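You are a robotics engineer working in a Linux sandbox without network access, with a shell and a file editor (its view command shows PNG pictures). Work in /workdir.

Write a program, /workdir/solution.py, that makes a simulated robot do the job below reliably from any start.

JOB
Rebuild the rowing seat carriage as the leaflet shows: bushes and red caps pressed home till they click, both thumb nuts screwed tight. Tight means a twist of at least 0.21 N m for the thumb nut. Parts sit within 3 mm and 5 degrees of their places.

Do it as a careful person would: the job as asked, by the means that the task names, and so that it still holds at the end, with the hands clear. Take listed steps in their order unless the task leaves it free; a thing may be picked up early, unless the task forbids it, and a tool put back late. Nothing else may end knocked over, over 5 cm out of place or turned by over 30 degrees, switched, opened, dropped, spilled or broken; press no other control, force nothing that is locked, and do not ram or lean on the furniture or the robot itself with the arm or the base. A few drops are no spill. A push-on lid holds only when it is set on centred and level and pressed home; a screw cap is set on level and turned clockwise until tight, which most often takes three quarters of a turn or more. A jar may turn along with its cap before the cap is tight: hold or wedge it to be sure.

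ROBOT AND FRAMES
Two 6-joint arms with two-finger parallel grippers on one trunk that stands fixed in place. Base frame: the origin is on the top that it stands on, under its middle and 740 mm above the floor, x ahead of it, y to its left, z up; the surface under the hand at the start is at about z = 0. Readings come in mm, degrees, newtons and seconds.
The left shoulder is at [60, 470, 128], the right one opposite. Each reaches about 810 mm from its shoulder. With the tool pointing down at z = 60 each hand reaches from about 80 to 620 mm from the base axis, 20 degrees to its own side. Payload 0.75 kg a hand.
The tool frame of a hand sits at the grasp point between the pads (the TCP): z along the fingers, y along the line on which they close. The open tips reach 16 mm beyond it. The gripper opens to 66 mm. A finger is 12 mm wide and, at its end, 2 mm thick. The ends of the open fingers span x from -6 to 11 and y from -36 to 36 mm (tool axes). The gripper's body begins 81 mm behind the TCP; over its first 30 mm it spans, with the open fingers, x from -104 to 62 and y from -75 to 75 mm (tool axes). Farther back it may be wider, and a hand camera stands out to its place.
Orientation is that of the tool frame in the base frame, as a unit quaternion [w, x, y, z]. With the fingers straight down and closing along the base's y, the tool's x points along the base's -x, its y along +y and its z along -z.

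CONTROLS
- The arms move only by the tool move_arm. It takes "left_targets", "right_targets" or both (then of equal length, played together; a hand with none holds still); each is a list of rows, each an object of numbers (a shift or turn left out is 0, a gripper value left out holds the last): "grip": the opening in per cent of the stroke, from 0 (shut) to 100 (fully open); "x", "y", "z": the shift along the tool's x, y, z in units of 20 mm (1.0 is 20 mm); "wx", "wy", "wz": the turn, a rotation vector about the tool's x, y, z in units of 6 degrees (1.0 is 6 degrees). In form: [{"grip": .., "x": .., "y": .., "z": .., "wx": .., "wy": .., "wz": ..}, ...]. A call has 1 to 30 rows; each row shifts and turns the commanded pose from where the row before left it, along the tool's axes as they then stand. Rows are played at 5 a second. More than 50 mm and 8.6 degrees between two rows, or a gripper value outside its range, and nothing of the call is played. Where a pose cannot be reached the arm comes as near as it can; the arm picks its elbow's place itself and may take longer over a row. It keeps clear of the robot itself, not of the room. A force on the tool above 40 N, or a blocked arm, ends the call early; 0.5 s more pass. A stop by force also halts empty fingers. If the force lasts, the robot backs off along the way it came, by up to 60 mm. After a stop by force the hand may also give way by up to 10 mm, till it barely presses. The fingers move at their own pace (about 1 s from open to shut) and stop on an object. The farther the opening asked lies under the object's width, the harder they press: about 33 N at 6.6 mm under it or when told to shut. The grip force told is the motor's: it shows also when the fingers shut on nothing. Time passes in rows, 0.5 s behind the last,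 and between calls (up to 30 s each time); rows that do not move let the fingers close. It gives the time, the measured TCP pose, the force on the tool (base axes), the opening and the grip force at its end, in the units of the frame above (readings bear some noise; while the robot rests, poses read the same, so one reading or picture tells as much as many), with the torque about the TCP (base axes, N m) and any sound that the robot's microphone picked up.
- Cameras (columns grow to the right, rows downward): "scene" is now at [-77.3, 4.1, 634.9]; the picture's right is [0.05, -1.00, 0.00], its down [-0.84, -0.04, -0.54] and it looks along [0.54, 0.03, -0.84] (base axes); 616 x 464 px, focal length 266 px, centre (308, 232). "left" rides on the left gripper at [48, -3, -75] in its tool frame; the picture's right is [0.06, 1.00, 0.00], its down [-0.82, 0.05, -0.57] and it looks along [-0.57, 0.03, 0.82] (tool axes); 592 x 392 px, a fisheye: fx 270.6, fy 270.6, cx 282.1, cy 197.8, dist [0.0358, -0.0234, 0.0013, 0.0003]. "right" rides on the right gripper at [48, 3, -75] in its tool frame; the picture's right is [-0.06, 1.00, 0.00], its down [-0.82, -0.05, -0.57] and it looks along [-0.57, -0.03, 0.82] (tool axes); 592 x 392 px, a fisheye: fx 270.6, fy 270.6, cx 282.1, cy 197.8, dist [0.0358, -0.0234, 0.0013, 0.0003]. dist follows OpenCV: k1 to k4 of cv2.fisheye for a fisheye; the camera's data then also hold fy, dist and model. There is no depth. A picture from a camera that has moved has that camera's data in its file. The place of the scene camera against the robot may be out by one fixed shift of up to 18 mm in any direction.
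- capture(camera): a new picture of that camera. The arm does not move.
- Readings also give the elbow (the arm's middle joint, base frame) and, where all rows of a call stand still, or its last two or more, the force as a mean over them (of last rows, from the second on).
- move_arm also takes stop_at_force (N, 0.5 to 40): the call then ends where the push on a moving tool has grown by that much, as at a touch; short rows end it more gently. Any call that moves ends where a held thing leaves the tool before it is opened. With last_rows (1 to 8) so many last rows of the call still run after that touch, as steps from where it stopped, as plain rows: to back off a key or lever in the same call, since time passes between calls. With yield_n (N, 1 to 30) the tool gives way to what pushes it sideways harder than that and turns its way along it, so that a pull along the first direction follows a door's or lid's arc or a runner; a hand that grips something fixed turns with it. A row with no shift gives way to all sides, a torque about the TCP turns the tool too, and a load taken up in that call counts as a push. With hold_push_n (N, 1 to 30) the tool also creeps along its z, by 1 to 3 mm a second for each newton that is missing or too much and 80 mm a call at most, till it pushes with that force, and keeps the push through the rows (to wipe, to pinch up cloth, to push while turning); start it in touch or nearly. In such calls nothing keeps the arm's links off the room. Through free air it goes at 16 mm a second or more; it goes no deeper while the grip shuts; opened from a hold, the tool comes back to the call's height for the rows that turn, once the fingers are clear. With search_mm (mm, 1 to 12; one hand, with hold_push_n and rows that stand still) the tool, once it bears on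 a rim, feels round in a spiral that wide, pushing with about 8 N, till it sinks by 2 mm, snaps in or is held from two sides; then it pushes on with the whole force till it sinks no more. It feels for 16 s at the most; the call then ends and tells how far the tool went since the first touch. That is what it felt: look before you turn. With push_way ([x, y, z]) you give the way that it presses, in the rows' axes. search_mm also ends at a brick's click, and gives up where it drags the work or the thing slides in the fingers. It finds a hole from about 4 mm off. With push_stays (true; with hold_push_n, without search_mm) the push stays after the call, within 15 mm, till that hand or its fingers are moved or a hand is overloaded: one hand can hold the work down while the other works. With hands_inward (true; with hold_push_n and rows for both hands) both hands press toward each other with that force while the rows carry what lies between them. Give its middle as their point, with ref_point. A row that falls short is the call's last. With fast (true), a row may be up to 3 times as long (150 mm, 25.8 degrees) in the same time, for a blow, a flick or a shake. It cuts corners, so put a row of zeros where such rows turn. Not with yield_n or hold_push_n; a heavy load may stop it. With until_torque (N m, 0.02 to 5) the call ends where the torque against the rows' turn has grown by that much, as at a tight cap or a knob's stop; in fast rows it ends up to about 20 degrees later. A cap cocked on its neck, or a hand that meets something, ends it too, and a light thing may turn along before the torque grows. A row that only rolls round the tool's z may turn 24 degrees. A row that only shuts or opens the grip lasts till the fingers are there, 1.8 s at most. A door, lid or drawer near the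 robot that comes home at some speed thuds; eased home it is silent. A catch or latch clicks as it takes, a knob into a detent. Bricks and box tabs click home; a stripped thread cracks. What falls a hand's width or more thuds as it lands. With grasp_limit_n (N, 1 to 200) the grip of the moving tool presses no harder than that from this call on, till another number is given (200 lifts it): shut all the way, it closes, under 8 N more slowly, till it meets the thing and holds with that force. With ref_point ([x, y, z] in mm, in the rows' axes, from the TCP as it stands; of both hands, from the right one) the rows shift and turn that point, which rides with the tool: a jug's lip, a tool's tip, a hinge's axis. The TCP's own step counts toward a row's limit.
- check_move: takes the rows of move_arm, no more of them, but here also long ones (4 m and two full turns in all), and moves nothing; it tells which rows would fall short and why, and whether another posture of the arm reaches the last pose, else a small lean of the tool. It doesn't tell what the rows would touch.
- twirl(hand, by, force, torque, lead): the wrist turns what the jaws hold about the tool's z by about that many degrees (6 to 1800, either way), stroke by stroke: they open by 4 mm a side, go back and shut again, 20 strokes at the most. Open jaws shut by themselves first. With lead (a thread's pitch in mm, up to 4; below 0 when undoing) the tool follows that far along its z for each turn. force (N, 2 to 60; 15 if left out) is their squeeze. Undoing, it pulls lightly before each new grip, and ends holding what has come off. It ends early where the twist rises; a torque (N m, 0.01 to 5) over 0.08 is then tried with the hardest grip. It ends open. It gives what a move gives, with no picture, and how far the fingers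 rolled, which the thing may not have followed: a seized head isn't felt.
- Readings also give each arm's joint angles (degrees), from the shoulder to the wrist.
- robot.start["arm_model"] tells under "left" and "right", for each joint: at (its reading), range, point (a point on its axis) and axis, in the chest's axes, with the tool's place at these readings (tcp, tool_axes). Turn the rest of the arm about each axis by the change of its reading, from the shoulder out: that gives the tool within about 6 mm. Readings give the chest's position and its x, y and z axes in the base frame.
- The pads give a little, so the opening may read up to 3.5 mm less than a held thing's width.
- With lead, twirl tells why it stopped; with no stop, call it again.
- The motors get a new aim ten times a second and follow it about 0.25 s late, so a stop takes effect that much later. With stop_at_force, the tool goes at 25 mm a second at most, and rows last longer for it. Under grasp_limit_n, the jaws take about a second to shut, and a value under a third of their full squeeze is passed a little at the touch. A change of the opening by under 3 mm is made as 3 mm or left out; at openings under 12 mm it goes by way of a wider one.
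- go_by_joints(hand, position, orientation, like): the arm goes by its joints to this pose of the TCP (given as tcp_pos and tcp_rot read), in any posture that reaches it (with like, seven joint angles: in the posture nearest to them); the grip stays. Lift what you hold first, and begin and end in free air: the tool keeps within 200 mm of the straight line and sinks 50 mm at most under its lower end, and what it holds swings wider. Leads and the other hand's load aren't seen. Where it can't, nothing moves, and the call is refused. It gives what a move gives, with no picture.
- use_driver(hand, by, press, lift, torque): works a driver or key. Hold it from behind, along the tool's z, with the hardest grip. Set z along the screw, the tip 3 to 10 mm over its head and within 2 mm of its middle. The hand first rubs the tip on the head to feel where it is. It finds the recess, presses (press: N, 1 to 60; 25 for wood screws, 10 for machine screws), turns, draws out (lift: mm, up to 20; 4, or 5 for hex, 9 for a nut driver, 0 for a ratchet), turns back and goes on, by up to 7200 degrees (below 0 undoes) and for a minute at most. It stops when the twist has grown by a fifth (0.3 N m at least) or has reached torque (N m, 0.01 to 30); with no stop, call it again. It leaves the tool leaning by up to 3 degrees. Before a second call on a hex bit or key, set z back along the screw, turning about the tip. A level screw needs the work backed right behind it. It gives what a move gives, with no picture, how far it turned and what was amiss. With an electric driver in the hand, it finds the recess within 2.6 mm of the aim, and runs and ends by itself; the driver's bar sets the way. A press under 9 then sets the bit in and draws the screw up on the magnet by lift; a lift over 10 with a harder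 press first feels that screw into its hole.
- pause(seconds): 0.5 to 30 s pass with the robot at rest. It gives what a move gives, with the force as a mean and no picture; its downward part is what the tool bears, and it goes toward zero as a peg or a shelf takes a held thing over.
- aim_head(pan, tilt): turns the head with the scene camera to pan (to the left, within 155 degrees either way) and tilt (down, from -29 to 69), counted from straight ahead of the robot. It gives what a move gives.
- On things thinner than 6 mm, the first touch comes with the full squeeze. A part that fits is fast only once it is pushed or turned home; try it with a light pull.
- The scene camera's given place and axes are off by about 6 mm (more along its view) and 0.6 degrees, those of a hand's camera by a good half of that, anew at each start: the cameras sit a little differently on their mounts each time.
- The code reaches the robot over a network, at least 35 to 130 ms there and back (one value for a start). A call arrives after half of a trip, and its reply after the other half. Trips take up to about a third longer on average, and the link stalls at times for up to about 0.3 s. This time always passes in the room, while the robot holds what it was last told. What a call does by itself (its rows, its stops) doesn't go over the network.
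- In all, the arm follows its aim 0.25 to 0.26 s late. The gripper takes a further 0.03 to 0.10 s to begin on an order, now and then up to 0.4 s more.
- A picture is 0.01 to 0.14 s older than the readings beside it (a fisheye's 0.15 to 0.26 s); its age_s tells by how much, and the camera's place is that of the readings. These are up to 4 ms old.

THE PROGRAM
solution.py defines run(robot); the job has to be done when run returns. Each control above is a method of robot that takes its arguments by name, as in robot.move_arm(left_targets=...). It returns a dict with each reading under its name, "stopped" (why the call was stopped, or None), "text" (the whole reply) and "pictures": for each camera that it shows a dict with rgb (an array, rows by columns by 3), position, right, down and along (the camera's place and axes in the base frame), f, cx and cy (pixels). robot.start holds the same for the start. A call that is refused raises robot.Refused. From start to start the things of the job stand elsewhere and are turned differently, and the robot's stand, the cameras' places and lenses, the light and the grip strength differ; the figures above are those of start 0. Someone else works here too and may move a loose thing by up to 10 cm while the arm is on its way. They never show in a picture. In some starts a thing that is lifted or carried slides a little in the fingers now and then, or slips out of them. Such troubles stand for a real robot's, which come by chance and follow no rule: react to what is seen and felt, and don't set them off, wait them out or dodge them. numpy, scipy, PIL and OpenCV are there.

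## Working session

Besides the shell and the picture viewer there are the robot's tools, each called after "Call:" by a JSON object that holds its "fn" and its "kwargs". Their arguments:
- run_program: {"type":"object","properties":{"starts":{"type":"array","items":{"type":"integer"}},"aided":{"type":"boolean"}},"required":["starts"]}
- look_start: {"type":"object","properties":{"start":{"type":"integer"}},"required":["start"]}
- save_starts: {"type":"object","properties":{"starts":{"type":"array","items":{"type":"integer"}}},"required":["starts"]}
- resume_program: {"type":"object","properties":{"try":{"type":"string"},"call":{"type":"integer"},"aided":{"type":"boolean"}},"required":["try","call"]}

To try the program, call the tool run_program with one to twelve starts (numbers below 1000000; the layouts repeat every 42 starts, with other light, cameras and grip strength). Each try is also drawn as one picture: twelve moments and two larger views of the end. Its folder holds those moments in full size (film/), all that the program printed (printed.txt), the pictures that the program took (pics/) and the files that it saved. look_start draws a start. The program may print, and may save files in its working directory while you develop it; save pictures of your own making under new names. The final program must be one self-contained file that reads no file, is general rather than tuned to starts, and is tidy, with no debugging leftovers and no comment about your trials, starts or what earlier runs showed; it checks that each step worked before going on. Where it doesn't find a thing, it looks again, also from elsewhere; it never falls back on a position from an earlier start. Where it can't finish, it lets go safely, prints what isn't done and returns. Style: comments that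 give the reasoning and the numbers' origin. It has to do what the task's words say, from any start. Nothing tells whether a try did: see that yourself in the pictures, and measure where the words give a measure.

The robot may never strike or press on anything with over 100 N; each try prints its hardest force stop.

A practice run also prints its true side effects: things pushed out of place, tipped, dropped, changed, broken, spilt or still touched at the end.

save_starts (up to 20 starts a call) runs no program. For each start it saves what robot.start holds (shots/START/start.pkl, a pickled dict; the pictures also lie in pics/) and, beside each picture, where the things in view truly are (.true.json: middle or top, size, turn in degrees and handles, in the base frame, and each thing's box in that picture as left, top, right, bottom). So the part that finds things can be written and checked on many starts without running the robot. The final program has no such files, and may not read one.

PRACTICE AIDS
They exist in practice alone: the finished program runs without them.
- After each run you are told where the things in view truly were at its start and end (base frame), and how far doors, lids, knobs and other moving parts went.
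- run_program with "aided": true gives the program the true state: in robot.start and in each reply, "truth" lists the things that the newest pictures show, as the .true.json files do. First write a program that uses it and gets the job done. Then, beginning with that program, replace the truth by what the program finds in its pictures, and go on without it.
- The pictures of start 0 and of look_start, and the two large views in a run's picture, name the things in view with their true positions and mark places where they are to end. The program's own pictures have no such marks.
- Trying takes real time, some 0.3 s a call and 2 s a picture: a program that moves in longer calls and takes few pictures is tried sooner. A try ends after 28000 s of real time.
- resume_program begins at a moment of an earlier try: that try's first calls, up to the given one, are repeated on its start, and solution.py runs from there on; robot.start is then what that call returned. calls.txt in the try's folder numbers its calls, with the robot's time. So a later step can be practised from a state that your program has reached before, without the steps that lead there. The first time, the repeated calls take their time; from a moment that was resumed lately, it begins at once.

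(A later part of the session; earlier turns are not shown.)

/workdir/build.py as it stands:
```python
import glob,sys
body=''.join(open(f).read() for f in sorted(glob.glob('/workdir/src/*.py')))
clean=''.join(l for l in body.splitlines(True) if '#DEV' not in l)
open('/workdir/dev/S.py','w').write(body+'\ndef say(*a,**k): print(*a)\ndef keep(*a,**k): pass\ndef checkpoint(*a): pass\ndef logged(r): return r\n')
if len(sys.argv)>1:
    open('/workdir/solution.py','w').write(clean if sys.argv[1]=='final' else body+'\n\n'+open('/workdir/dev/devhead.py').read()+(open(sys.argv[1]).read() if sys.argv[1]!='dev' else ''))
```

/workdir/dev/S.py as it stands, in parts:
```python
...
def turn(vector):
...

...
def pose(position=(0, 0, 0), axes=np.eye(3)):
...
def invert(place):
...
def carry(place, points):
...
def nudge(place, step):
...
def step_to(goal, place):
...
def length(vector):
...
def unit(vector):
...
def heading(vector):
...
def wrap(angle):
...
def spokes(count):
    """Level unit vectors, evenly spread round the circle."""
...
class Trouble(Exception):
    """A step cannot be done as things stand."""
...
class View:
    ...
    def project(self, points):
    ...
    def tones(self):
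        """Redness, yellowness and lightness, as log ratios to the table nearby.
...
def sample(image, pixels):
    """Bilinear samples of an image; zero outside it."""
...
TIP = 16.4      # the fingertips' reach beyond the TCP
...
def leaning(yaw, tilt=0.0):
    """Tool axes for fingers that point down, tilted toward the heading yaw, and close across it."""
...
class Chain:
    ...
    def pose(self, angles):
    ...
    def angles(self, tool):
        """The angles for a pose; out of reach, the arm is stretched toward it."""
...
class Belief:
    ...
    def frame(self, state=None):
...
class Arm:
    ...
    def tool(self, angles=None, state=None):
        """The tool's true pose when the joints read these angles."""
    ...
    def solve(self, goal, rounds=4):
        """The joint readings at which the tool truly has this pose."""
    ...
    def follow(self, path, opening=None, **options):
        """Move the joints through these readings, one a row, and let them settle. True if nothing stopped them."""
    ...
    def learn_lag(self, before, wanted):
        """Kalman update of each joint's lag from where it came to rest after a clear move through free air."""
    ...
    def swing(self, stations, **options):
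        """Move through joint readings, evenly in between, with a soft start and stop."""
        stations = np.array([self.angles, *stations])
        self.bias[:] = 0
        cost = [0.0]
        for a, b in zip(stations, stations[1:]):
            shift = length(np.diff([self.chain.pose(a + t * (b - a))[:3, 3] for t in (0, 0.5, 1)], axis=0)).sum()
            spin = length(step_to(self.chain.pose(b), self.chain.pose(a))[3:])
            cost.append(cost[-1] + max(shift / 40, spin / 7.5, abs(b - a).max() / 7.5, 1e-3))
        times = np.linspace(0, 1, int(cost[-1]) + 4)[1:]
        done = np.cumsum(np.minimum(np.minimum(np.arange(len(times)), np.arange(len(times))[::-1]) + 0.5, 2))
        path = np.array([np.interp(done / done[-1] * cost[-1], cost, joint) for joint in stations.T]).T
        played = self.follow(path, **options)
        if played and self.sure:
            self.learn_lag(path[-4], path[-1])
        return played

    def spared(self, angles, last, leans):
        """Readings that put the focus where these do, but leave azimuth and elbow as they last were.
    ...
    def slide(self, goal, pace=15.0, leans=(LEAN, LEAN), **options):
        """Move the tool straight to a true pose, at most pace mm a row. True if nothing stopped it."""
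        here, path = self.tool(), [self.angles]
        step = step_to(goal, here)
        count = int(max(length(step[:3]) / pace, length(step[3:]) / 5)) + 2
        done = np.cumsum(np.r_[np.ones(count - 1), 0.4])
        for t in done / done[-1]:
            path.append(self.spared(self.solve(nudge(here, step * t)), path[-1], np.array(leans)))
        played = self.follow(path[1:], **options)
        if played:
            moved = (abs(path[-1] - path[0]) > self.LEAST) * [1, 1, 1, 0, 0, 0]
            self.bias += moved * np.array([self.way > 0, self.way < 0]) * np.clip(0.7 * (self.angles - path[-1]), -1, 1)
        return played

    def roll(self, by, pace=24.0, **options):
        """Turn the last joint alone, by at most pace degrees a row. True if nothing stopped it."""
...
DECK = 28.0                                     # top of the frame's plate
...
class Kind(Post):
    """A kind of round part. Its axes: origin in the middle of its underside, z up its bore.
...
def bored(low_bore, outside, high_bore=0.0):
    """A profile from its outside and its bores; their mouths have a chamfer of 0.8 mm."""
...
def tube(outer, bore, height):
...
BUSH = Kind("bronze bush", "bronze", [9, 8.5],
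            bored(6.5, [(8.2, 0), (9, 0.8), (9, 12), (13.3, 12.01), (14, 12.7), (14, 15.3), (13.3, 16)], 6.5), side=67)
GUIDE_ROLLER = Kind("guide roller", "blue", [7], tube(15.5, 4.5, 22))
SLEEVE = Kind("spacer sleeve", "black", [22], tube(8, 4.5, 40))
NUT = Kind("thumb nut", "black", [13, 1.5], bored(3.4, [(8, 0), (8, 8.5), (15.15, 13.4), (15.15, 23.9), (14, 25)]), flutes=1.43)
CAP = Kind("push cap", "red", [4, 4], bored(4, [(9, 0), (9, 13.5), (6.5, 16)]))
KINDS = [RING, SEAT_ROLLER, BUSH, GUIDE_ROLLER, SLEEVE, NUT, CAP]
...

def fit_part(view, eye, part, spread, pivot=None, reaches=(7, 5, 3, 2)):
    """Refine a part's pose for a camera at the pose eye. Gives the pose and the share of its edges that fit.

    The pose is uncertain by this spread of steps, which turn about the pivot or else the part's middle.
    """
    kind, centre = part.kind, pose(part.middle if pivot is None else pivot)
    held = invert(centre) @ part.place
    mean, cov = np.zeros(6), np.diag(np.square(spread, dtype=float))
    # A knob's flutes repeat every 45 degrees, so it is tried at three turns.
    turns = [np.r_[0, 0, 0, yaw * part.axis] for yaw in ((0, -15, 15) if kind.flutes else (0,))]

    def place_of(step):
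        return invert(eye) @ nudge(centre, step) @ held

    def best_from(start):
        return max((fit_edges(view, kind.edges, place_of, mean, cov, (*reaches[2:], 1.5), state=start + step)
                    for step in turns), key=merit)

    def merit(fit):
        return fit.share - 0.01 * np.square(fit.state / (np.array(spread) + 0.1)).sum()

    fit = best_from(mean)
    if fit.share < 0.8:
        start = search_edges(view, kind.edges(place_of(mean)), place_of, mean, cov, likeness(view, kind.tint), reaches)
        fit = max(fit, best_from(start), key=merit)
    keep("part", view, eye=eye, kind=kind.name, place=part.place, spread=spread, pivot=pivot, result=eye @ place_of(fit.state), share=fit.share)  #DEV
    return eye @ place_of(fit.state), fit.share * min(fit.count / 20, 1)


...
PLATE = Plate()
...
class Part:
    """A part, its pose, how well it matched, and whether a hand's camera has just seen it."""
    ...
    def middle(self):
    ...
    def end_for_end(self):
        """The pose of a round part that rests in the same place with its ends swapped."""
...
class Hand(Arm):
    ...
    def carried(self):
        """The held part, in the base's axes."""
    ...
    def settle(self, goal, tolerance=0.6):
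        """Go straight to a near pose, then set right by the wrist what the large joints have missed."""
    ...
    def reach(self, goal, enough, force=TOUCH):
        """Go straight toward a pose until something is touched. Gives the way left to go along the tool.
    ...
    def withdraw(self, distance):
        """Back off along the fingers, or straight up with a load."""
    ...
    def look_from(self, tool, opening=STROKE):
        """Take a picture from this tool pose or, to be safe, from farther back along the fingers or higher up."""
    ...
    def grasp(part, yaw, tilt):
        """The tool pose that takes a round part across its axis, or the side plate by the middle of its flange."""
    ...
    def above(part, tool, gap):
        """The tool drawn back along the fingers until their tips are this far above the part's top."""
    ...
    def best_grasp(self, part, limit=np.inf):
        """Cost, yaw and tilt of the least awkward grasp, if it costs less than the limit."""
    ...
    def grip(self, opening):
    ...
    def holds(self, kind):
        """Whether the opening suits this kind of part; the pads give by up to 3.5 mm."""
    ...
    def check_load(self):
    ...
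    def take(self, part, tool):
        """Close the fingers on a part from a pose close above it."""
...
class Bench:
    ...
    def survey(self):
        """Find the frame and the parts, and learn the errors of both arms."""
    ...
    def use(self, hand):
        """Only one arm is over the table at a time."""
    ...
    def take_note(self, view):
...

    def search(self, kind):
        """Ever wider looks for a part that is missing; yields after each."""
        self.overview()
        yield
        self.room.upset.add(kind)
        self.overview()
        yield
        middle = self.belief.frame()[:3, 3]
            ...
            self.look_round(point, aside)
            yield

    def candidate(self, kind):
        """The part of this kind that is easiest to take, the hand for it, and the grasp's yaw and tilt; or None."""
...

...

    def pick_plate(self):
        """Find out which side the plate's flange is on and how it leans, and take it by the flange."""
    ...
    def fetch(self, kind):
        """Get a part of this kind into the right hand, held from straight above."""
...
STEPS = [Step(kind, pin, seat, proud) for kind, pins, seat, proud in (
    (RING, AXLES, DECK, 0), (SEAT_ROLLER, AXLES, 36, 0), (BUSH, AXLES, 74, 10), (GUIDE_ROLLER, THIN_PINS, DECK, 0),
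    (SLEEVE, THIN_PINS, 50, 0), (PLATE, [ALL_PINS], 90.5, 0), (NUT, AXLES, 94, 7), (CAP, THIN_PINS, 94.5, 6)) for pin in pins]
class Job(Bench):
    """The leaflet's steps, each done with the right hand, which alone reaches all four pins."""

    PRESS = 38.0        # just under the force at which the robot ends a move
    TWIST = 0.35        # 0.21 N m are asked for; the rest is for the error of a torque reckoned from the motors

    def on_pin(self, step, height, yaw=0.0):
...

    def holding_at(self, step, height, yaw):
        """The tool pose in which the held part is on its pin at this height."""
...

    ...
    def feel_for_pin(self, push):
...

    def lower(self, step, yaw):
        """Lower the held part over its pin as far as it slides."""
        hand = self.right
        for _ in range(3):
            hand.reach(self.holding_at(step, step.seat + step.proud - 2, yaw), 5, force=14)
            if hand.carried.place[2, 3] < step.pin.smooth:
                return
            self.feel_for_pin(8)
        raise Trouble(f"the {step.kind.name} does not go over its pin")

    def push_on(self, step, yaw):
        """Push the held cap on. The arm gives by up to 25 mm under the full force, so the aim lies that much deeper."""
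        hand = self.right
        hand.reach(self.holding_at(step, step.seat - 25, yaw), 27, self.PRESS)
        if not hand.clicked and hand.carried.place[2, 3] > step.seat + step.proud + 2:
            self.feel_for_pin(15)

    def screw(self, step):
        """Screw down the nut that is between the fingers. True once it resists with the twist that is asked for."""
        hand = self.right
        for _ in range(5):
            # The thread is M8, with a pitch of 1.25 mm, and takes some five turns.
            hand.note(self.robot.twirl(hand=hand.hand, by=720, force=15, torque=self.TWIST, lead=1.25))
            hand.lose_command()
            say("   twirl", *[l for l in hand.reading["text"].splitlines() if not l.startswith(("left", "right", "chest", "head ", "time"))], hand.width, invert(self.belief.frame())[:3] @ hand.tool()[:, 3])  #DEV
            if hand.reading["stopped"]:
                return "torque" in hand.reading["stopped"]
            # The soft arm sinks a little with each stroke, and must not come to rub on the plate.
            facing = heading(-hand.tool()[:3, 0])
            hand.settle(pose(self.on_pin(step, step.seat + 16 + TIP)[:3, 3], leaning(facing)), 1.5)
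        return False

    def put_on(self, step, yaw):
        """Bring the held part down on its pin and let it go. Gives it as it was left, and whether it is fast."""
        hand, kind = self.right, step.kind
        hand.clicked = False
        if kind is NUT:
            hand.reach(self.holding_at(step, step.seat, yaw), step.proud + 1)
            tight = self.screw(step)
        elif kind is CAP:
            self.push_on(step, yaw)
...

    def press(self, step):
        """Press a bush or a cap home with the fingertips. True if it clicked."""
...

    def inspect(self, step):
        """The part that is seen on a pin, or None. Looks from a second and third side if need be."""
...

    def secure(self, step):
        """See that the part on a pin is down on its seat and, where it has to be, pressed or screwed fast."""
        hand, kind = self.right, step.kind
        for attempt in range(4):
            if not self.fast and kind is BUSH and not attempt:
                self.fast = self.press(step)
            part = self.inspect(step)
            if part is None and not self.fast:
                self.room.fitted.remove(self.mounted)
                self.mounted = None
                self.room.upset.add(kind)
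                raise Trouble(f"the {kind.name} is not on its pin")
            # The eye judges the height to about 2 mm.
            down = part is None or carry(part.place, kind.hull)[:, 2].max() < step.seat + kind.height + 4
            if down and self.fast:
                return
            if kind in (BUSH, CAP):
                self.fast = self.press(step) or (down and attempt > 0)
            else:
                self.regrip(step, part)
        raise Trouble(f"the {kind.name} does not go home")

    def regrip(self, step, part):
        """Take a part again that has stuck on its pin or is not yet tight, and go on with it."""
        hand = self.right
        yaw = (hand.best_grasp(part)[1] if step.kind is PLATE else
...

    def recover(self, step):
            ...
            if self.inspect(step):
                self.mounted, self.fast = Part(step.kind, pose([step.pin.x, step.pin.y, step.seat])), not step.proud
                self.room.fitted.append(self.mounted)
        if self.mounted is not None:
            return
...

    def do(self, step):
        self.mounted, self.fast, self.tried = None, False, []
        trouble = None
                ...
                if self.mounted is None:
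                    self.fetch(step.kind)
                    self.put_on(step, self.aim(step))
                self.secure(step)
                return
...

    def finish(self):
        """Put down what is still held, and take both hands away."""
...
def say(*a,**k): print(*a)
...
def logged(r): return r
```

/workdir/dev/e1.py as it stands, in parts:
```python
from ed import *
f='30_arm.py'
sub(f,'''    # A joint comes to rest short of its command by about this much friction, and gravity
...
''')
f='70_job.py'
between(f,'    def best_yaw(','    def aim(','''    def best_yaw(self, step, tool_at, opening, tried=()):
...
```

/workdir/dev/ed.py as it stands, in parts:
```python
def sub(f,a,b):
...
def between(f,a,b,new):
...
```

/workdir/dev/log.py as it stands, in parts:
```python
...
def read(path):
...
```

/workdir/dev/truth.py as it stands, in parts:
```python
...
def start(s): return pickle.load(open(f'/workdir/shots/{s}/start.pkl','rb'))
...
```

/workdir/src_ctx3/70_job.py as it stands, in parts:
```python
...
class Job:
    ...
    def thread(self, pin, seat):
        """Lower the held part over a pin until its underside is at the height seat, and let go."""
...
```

```bash
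cd /workdir/dev && cat > e3.py <<'E'
from ed import *
f='30_arm.py'
sub(f,"self.learn_lag(path[-4], path[-1])","self.learn_lag(path[-4:][0], path[-1])")
sub(f,'''            moved = (abs(path[-1] - path[0]) > self.LEAST) * [1, 1, 1, 0, 0, 0]
            self.bias += moved * np.array([self.way > 0, self.way < 0]) * np.clip(0.7 * (self.angles - path[-1]), -1, 1)
''','''            # What a large joint misses is mostly friction, and holds for that way alone. What the wrist
            # misses is sag, unless it touches something.
            telling = np.array([self.way > 0, self.way < 0])
            telling[:, 3:] = "stop_at_force" not in options
            moved = abs(path[-1] - path[0]) > self.LEAST
            self.bias += telling * moved * np.clip(0.7 * (self.angles - path[-1]), -1, 1)
''')
f='45_parts.py'
sub(f,"tube(15.5, 4.5, 22)","tube(16, 4.5, 22)")
sub(f,'''NUT = Kind("thumb nut", "black", [13, 1.5], bored(3.4, [(8, 0), (8, 8.5), (15.15, 13.4), (15.15, 23.9), (14, 25)]), flutes=1.43)''',
'''NUT = Kind("thumb nut", "black", [13, 1.5],
           bored(3.4, [(8, 0), (8, 8.5), (15.35, 13.4), (15.35, 23.9), (14.2, 25)]), flutes=1.43)''')
sub(f,'''def fit_part(view''','''def hub_shown(view, place):
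    """For a nut at this pose: 1 if its bright steel hub is seen, -1 if it should be but is not, else 0."""
    if unit(carry(invert(place), view.pose[:3, 3]))[2] > -0.6:
        return 0
    hub, knob = (np.median(sample(view.tones[..., 2], view.project(carry(place, radius * spokes(16) + height * Z))))
                 for radius, height in ((6, 0), (12.5, 11.5)))
    return 1 if hub > knob + 0.5 else -1


def fit_part(view''')
f='70_job.py'
between(f,'    def candidate(','    def pick_plate(','''    def candidate(self, kind, refuted):
        """The part of this kind that is easiest to take, the hand for it, and the grasp's yaw and tilt; or None.

        refuted lists the places where a closer look has shown no such part.
        """
        best = 80, None
        for hand, part in product((self.right, self.left), self.room.loose):
            if part.kind is kind:
                # The left hand has to pass the part on, a poor match may be no part at all,
                # and one that has fallen on the frame is in the way.
                doubt = 25 * max(0.6 - part.score, 0) + 42 * sum(length(part.middle - place) < 20 for place in refuted)
                in_the_way = part.middle[2] > DECK and part.score > 0.7
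                extra = 3 * (hand is self.left) + (-6 if part.close else doubt) - 20 * in_the_way
                cost, *grasp = hand.best_grasp(part, best[0] - extra)
                if grasp[0] is not None:
                    best = cost + extra, (part, hand, *grasp)
        if best[1]: say("candidate", kind.name, best[0], best[1][1].hand, best[1][0].middle, best[1][0].axis, best[1][0].score, *best[1][2:])  #DEV
        return best[1]

    def measure(self, view, part):
        """Refine the pose of a part that lies loose. Gives the share of its edges that fit."""
        kind = part.kind
        spread = [4, 4, 2, 6, 6, 10] if part.lies else [4, 4, 2, 0.3, 0.3, 10 if kind.flutes else 0]
        place, share = fit_part(view, view.pose, part, spread)
        if kind in self.room.upset and not kind.reversible:
            other = fit_part(view, view.pose, Part(kind, part.end_for_end()), spread)
            hint = 0.5 * (hub_shown(view, other[0]) - hub_shown(view, place)) if kind is NUT else 0
            say("   other end", share, other[1], hint)  #DEV
            place, share = other if other[1] + hint > share + 0.04 else (place, share)
        say("   near", share, step_to(place, part.place))  #DEV
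        if share > 0.45:
            part.place = place
        return share

    def pick(self, kind):
        """Look at a round part from ever closer and take it."""
        search, refuted, doubts = self.search(kind), [], 0
        for _ in range(70):
            choice = self.candidate(kind, refuted)
            if choice is None:
                if not next(search, False):
                    break
                continue
            part, hand, yaw, tilt = choice
            self.use(hand)
            if not part.close:
                self.take_note(hand.look_from(hand.above(part, hand.grasp(part, yaw, min(tilt, 24)), 85 - kind.height)))
                # Whatever a look from so near does not confirm is something else, or has been moved.
                self.room.loose = [other for other in self.room.loose if other is not part]
                refuted.append(part.middle)
                continue
            axis = part.axis
            share = self.measure(hand.look_from(hand.above(part, hand.grasp(part, yaw, tilt), 22), kind.opening), part)
            if part.axis @ axis < 0.7:
                continue
            # In poor light the edges may never be clear; the part's colour has then placed it well enough.
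            if share > 0.45 or (doubts > 1 and part.score > 0.7):
                if part.lies:
                    yaw += wrap(2 * (heading(part.axis) - yaw)) / 2
                hand.take(part, hand.grasp(part, yaw, tilt))
                self.room.loose.remove(part)
                hand.withdraw(25)
                return
            part.close, doubts = False, doubts + 1
            if doubts > 1:
                self.room.upset.add(kind)
        raise Trouble(f"no {kind.name} is found within reach")

''')
s=open('/workdir/src/'+f).read()
i=s.index('    def search(self'); j=s.index('    def candidate(')
s=s[:i]+s[i:j].replace('yield\n','yield True\n')+s[j:]
open('/workdir/src/'+f,'w').write(s)
sub(f,'''    TWIST = 0.35        # 0.21 N m are asked for; the rest is for the error of a torque reckoned from the motors
''','''    TWIST = 0.38        # 0.21 N m are asked for; the wrist's friction adds 0.06 to the reading, and its noise 0.04
    THREAD = 1700.0     # the degrees from the start of a nut's thread to its seat
''')
between(f,'    def lower(','    def press(','''    def lower(self, step, yaw):
        """Lower the held part over its pin as far as it slides."""
        hand = self.right
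        for attempt in range(4):
            if attempt:
                self.feel_for_pin(8)
            hand.reach(self.holding_at(step, step.seat + step.proud - 2, yaw), 4, force=14)
            if hand.carried.place[2, 3] < step.pin.smooth:
                return
        raise Trouble(f"the {step.kind.name} does not go over its pin")

    def push_on(self, step, yaw):
        """Push the held cap on. The arm gives by up to 25 mm under the full force, so the aim lies that much deeper."""
        hand = self.right
        hand.reach(self.holding_at(step, step.seat - 25, yaw), 27, self.PRESS)
        if not hand.clicked and hand.carried.place[2, 3] > step.seat + step.proud + 2:
            self.feel_for_pin(15)

    def start_thread(self, step, yaw):
        """Set the held nut on its axle, lean on it lightly, and turn it about its own axis to take the thread."""
        hand = self.right
        hand.reach(self.holding_at(step, step.seat, yaw), 2, force=5)
        height, path = hand.carried.place[2, 3] - 3, [hand.angles]
        by = min(200, 150 - hand.angles[5])
        for turned in np.linspace(0, by, int(abs(by) / 8) + 2):
            path.append(hand.spared(hand.solve(self.holding_at(step, height, yaw - turned)), path[-1], np.array([1.5, 2])))
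        hand.follow(path[1:2])
        hand.follow(path[2:], until_torque=self.TWIST)
        self.turned += hand.angles[5] - path[0][5]
        say("   thread", self.turned, hand.reading["stopped"], carry(invert(self.belief.frame()), hand.carried.place[:3, 3]))  #DEV
        hand.check_load()

    def tighten(self):
        """Turn on in small steps, for the twist grows by 0.015 N m a degree. True once it reads high enough twice."""
        hand, firm = self.right, 0
        for _ in range(12):
            if firm < 2 and hand.angles[5] < 168:
                hand.roll(1 if firm else 3)
                firm += hand.reading["right_torque"][2] > self.TWIST
                say("   tighten", hand.angles[5], 100 * hand.reading["right_torque"][2])  #DEV
        return firm == 2

    def screw(self, step):
        """Screw down the nut that is between the fingers, stroke by stroke. True once it is tight."""
        hand = self.right
        for _ in range(9):
            # Going back by whole flutes, the pads meet the knob as they left it.
            hand.grip(NUT.opening - 2)
            hand.roll(-45 * ((hand.angles[5] + 168) // 45))
            facing = heading(-hand.tool()[:3, 0])
            hand.settle(pose(self.on_pin(step, step.seat + 14 + TIP)[:3, 3], leaning(facing)), 1)
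            hand.grip(0)
            if not hand.holds(NUT):
                break
            # A stop takes 0.3 s, so the stroke that may reach the seat is a slow one.
            before = hand.angles[5]
            free = hand.roll(150 - before, 24 if self.turned < self.THREAD - 450 else 9, until_torque=0.2)
            tight = not free and self.tighten()
            self.turned += hand.angles[5] - before
            say("   stroke", self.turned, free, tight, hand.width, 100 * hand.reading["right_torque"][2], *[l for l in hand.reading["text"].splitlines() if "heard" in l])  #DEV
            if tight:
                return True
        return False

    def put_on(self, step, yaw):
        """Bring the held part down on its pin, let it go, and note whether it was felt or heard to be home."""
        hand, kind = self.right, step.kind
        hand.clicked = False
        {NUT: self.start_thread, CAP: self.push_on}.get(kind, self.lower)(step, yaw)
        self.home = hand.clicked if step.proud else hand.carried.place[2, 3] < step.seat + 5
        hand.load = None
        self.mount(step)
        if kind is NUT:
            self.home = self.screw(step)
        hand.grip(kind.opening - 1)
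        clear = max(step.pin.top, step.seat + kind.height) + (48 if kind is PLATE else 22)
        hand.withdraw(clear - carry(hand.tool(), TIP * Z)[2])

    def mount(self, step):
        self.mounted = Part(step.kind, pose([step.pin.x, step.pin.y, step.seat]))
        self.room.fitted.append(self.mounted)

    def unmount(self):
        self.room.fitted.remove(self.mounted)
        self.mounted = None

''')
between(f,'    def secure(','    def regrip(','''    def secure(self, step):
        """See that the part on a pin is down on its seat and, where it has to be, pressed or screwed fast."""
        kind = step.kind
        if kind is BUSH and not self.home:
            self.home = self.press(step)
        for attempt in range(4):
            part = self.inspect(step)
            if part is None and self.home:
                return
            if part is None:
                self.unmount()
                self.room.upset.add(kind)
                raise Trouble(f"the {kind.name} is not on its pin")
            # The eye judges a height to about 3 mm, so it overrules the hand only where it clearly differs.
            high = carry(part.place, kind.hull)[:, 2].max() - step.seat - kind.height
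            if (self.home and high < 7) or (not step.proud and high < 4):
                return
            if kind in (BUSH, CAP):
                # What is low and stays silent under a second full push has clicked before.
                self.home = self.press(step) or (high < 3 and attempt > 0)
            else:
                self.regrip(step, part)
        raise Trouble(f"the {kind.name} does not go home")

''')
sub(f,'''        self.room.fitted.remove(self.mounted)
        self.mounted = None
        self.put_on(''','''        self.unmount()
        self.put_on(''')
sub(f,'''                self.mounted, self.fast = Part(step.kind, pose([step.pin.x, step.pin.y, step.seat])), not step.proud
                self.room.fitted.append(self.mounted)
''','''                self.mount(step)
''')
sub(f,"self.mounted, self.fast, self.tried = None, False, []","self.mounted, self.home, self.tried = None, False, []")
sub(f,'''                    self.fetch(step.kind)
                    self.put_on(''','''                    self.fetch(step.kind)
                    self.turned = 0.0
                    self.put_on(''')
E
python3 e3.py && cat > x5.py <<'E'
def run(robot):
    robot=logged(robot); job=Job(robot); h=job.right
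    rng=np.random.default_rng(int(abs(robot.start['left_tcp_pos'][0])*10))
    hold=job.holding_at
    try:
        job.survey()
        for k,step in enumerate(s for s in STEPS if s.kind is NUT):
            d=turn(Z*rng.uniform(0,360))@X; off=d*(rng.uniform(2.5,4) if k==0 else 0); tilt=d*(rng.uniform(4,12) if k else 0); say('OFFSET',length(off),length(tilt))
            def wrong(step,height,yaw):
                if len(job.tried)>1: return hold(step,height,yaw)
                return nudge(job.on_pin(step,height,yaw),np.r_[off,tilt])@invert(h.load.place)
            job.holding_at=wrong
            job.do(step)
        job.finish()
    except Exception:
        say(traceback.format_exc()); print('failed')
E
cd .. && python3 build.py dev/x5.py && python3 -m pyflakes dev/S.py 2>&1 | head
```

```text
python3.13: No module named pyflakes
```

Call:
{"fn": "run_program", "kwargs": {"starts": [5,6,23,16], "aided": true}}

```text
start 5: the program ran to its end; ended at 284 s after 150 calls; force stops 0; side effects: none; picture: runs/018_start5/film.png
truly, at the start (base frame, mm): side plate middle [365.0, -420.0, 22.0], turned -67.0 degrees; spacer ring middle [134.0, 281.0, 4.0], turned 164.0 degrees; seat roller middle [403.0, 265.0, 25.0], turned -153.0 degrees; guide roller middle [406.0, 191.0, 11.0], turned -45.0 degrees; spacer sleeve middle [472.0, -81.0, 20.0], turned -13.0 degrees; spacer ring middle [137.0, 24.0, 4.0], turned -143.0 degrees; seat roller middle [405.0, 102.0, 25.0], turned -41.0 degrees; guide roller middle [64.0, 219.0, 11.0], turned 139.0 degrees; spacer sleeve middle [424.0, 32.0, 20.0], turned -175.0 degrees; bronze bush middle [257.0, 347.0, 8.0], turned 84.0 degrees; thumb nut middle [470.0, 11.0, 13.0], turned -34.0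 degrees; push cap middle [559.0, -343.0, 8.0], turned -96.0 degrees; bronze bush middle [495.0, 317.0, 8.0], turned 1.0 degrees; thumb nut middle [473.0, -128.0, 13.0], turned 50.0 degrees; push cap middle [120.0, -296.0, 8.0], turned -5.0 degrees; blue plate middle [405.0, 380.0, 53.0], turned 90.0 degrees
truly, at the end (base frame, mm): side plate middle [365.0, -420.0, 22.0], turned -67.0 degrees; spacer ring middle [134.0, 281.0, 4.0], turned 164.0 degrees; seat roller middle [403.0, 265.0, 25.0], turned -153.0 degrees; guide roller middle [406.0, 191.0, 11.0], turned -45.0 degrees; spacer sleeve middle [472.0, -81.0, 20.0], turned -13.0 degrees; spacer ring middle [137.0, 24.0, 4.0], turned -143.0 degrees; seat roller middle [405.0, 102.0, 25.0], turned -41.0 degrees; guide roller middle [64.0, 219.0, 11.0], turned 139.0 degrees; spacer sleeve middle [424.0, 32.0, 20.0], turned -175.0 degrees; bronze bush middle [257.0, 347.0, 8.0], turned 84.0 degrees; thumb nut middle [330.0, -150.0, 107.0], turned 118.0 degrees; push cap middle [559.0, -343.0, 8.0], turned -96.0 degrees; bronze bush middle [495.0, 317.0, 8.0], turned 1.0 degrees; thumb nut middle [330.0, -10.0, 107.0], turned -33.0 degrees; push cap middle [120.0, -296.0, 8.0], turned -5.0 degrees; yellow plate middle [405.0, 472.0, 59.0], turned 93.0 degrees

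start 6: the program ran to its end; ended at 818 s after 378 calls; force stops 0; side effects: none; picture: runs/018_start6/film.png
truly, at the start (base frame, mm): side plate middle [243.0, -410.0, 11.0], turned -38.0 degrees; spacer ring middle [340.0, 131.0, 4.0], turned -140.0 degrees; seat roller middle [471.0, 89.0, 25.0], turned -143.0 degrees; guide roller middle [183.0, 69.0, 11.0], turned 130.0 degrees; spacer sleeve middle [224.0, 163.0, 20.0], turned -54.0 degrees; spacer ring middle [281.0, 259.0, 4.0], turned 120.0 degrees; seat roller middle [449.0, -33.0, 25.0], turned -159.0 degrees; guide roller middle [331.0, 316.0, 11.0], turned 77.0 degrees; spacer sleeve middle [176.0, 170.0, 20.0], turned 140.0 degrees; bronze bush middle [574.0, 252.0, 8.0], turned -6.0 degrees; thumb nut middle [313.0, 74.0, 13.0], turned 48.0 degrees; push cap middle [238.0, -222.0, 8.0], turned 76.0 degrees; bronze bush middle [480.0, 199.0, 8.0], turned -168.0 degrees; thumb nut middle [145.0, -110.0, 13.0], turned -117.0 degrees; push cap middle [427.0, -167.0, 8.0], turned 46.0 degrees; carriage frame middle [317.0, -80.0, 55.0], turned -90.0 degrees
truly, at the end (base frame, mm): side plate middle [243.0, -410.0, 11.0], turned -38.0 degrees; spacer ring middle [341.0, 131.0, 4.0], turned -137.0 degrees; seat roller middle [471.0, 89.0, 25.0], turned -143.0 degrees; guide roller middle [193.0, 63.0, 11.0], turned 128.0 degrees; spacer sleeve middle [224.0, 163.0, 20.0], turned -54.0 degrees; spacer ring middle [281.0, 259.0, 4.0], turned 120.0 degrees; seat roller middle [448.0, -35.0, 25.0], turned -159.0 degrees; guide roller middle [331.0, 316.0, 11.0], turned 77.0 degrees; spacer sleeve middle [176.0, 170.0, 20.0], turned 140.0 degrees; bronze bush middle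 [574.0, 252.0, 8.0], turned -6.0 degrees; thumb nut middle [348.0, -120.0, 41.0], turned 8.0 degrees; push cap middle [238.0, -222.0, 8.0], turned 76.0 degrees; bronze bush middle [480.0, 199.0, 8.0], turned -168.0 degrees; thumb nut middle [461.0, 1.0, 14.0], turned 146.0 degrees; push cap middle [427.0, -167.0, 8.0], turned 46.0 degrees; carriage frame middle [317.0, -80.0, 55.0], turned -90.0 degrees
failed

start 23: the program ran to its end; ended at 979 s after 415 calls; force stops 0; side effects: none; picture: runs/018_start23/film.png
truly, at the start (base frame, mm): side plate middle [332.0, -416.0, 22.0], turned -39.0 degrees; spacer ring middle [195.0, 81.0, 4.0], turned -156.0 degrees; seat roller middle [195.0, 202.0, 25.0], turned -77.0 degrees; guide roller middle [365.0, 191.0, 11.0], turned 20.0 degrees; spacer sleeve middle [133.0, -9.0, 20.0], turned -147.0 degrees; spacer ring middle [139.0, 151.0, 4.0], turned -172.0 degrees; seat roller middle [348.0, 90.0, 25.0], turned -107.0 degrees; guide roller middle [217.0, 288.0, 11.0], turned -102.0 degrees; spacer sleeve middle [332.0, 280.0, 20.0], turned 156.0 degrees; bronze bush middle [363.0, -77.0, 8.0], turned 106.0 degrees; thumb nut middle [82.0, -33.0, 13.0], turned -66.0 degrees; push cap middle [92.0, -307.0, 8.0], turned -169.0 degrees; bronze bush middle [252.0, 145.0, 8.0], turned -90.0 degrees; thumb nut middle [35.0, -241.0, 13.0], turned 145.0 degrees; push cap middle [102.0, -222.0, 8.0], turned 4.0 degrees; carriage frame middle [217.0, -80.0, 55.0], turned -90.0 degrees
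truly, at the end (base frame, mm): side plate middle [332.0, -416.0, 22.0], turned -39.0 degrees; spacer ring middle [195.0, 81.0, 4.0], turned -156.0 degrees; seat roller middle [195.0, 202.0, 25.0], turned -77.0 degrees; guide roller middle [365.0, 191.0, 11.0], turned 20.0 degrees; spacer sleeve middle [71.0, 36.0, 8.0], turned -52.0 degrees; spacer ring middle [139.0, 151.0, 4.0], turned -172.0 degrees; seat roller middle [348.0, 90.0, 25.0], turned -107.0 degrees; guide roller middle [217.0, 288.0, 11.0], turned -102.0 degrees; spacer sleeve middle [332.0, 280.0, 20.0], turned 156.0 degrees; bronze bush middle [363.0, -77.0, 8.0], turned 106.0 degrees; thumb nut middle [230.0, -10.0, 107.0], turned -34.0 degrees; push cap middle [92.0, -307.0, 8.0], turned -169.0 degrees; bronze bush middle [252.0, 145.0, 8.0], turned -90.0 degrees; thumb nut middle [34.0, -149.0, 14.0], turned 82.0 degrees; push cap middle [102.0, -222.0, 8.0], turned 4.0 degrees; yellow plate middle [305.0, 472.0, 59.0], turned 93.0 degrees
failed

start 16: the program ran to its end; ended at 304 s after 155 calls; force stops 0; side effects: none; picture: runs/018_start16/film.png
truly, at the start (base frame, mm): side plate middle [356.0, -416.0, 24.0], turned 8.0 degrees; spacer ring middle [426.0, 177.0, 4.0], turned -65.0 degrees; seat roller middle [-5.0, 119.0, 25.0], turned -119.0 degrees; guide roller middle [232.0, 61.0, 11.0], turned -132.0 degrees; spacer sleeve middle [244.0, 165.0, 20.0], turned -83.0 degrees; spacer ring middle [355.0, -4.0, 4.0], turned 142.0 degrees; seat roller middle [237.0, -298.0, 25.0], turned -13.0 degrees; guide roller middle [288.0, 257.0, 11.0], turned -77.0 degrees; spacer sleeve middle [176.0, 184.0, 20.0], turned 134.0 degrees; bronze bush middle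 [82.0, 67.0, 8.0], turned -1.0 degrees; thumb nut middle [46.0, -88.0, 13.0], turned -148.0 degrees; push cap middle [177.0, -238.0, 8.0], turned 98.0 degrees; bronze bush middle [474.0, 194.0, 8.0], turned 159.0 degrees; thumb nut middle [77.0, -272.0, 13.0], turned -58.0 degrees; push cap middle [371.0, -203.0, 8.0], turned -81.0 degrees; carriage frame middle [267.0, -130.0, 55.0], turned -90.0 degrees
truly, at the end (base frame, mm): side plate middle [356.0, -416.0, 24.0], turned 8.0 degrees; spacer ring middle [426.0, 177.0, 4.0], turned -65.0 degrees; seat roller middle [-5.0, 119.0, 25.0], turned -119.0 degrees; guide roller middle [232.0, 61.0, 11.0], turned -132.0 degrees; spacer sleeve middle [244.0, 165.0, 20.0], turned -83.0 degrees; spacer ring middle [355.0, -4.0, 4.0], turned 142.0 degrees; seat roller middle [237.0, -298.0, 25.0], turned -13.0 degrees; guide roller middle [288.0, 257.0, 11.0], turned -77.0 degrees; spacer sleeve middle [176.0, 184.0, 20.0], turned 134.0 degrees; bronze bush middle [82.0, 67.0, 8.0], turned -1.0 degrees; thumb nut middle [280.0, -200.0, 107.0], turned 73.0 degrees; push cap middle [177.0, -238.0, 8.0], turned 98.0 degrees; bronze bush middle [474.0, 194.0, 8.0], turned 159.0 degrees; thumb nut middle [280.0, -60.0, 107.0], turned 145.0 degrees; push cap middle [371.0, -203.0, 8.0], turned -81.0 degrees; green plate middle [355.0, 514.0, 65.0], turned -98.0 degrees
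```

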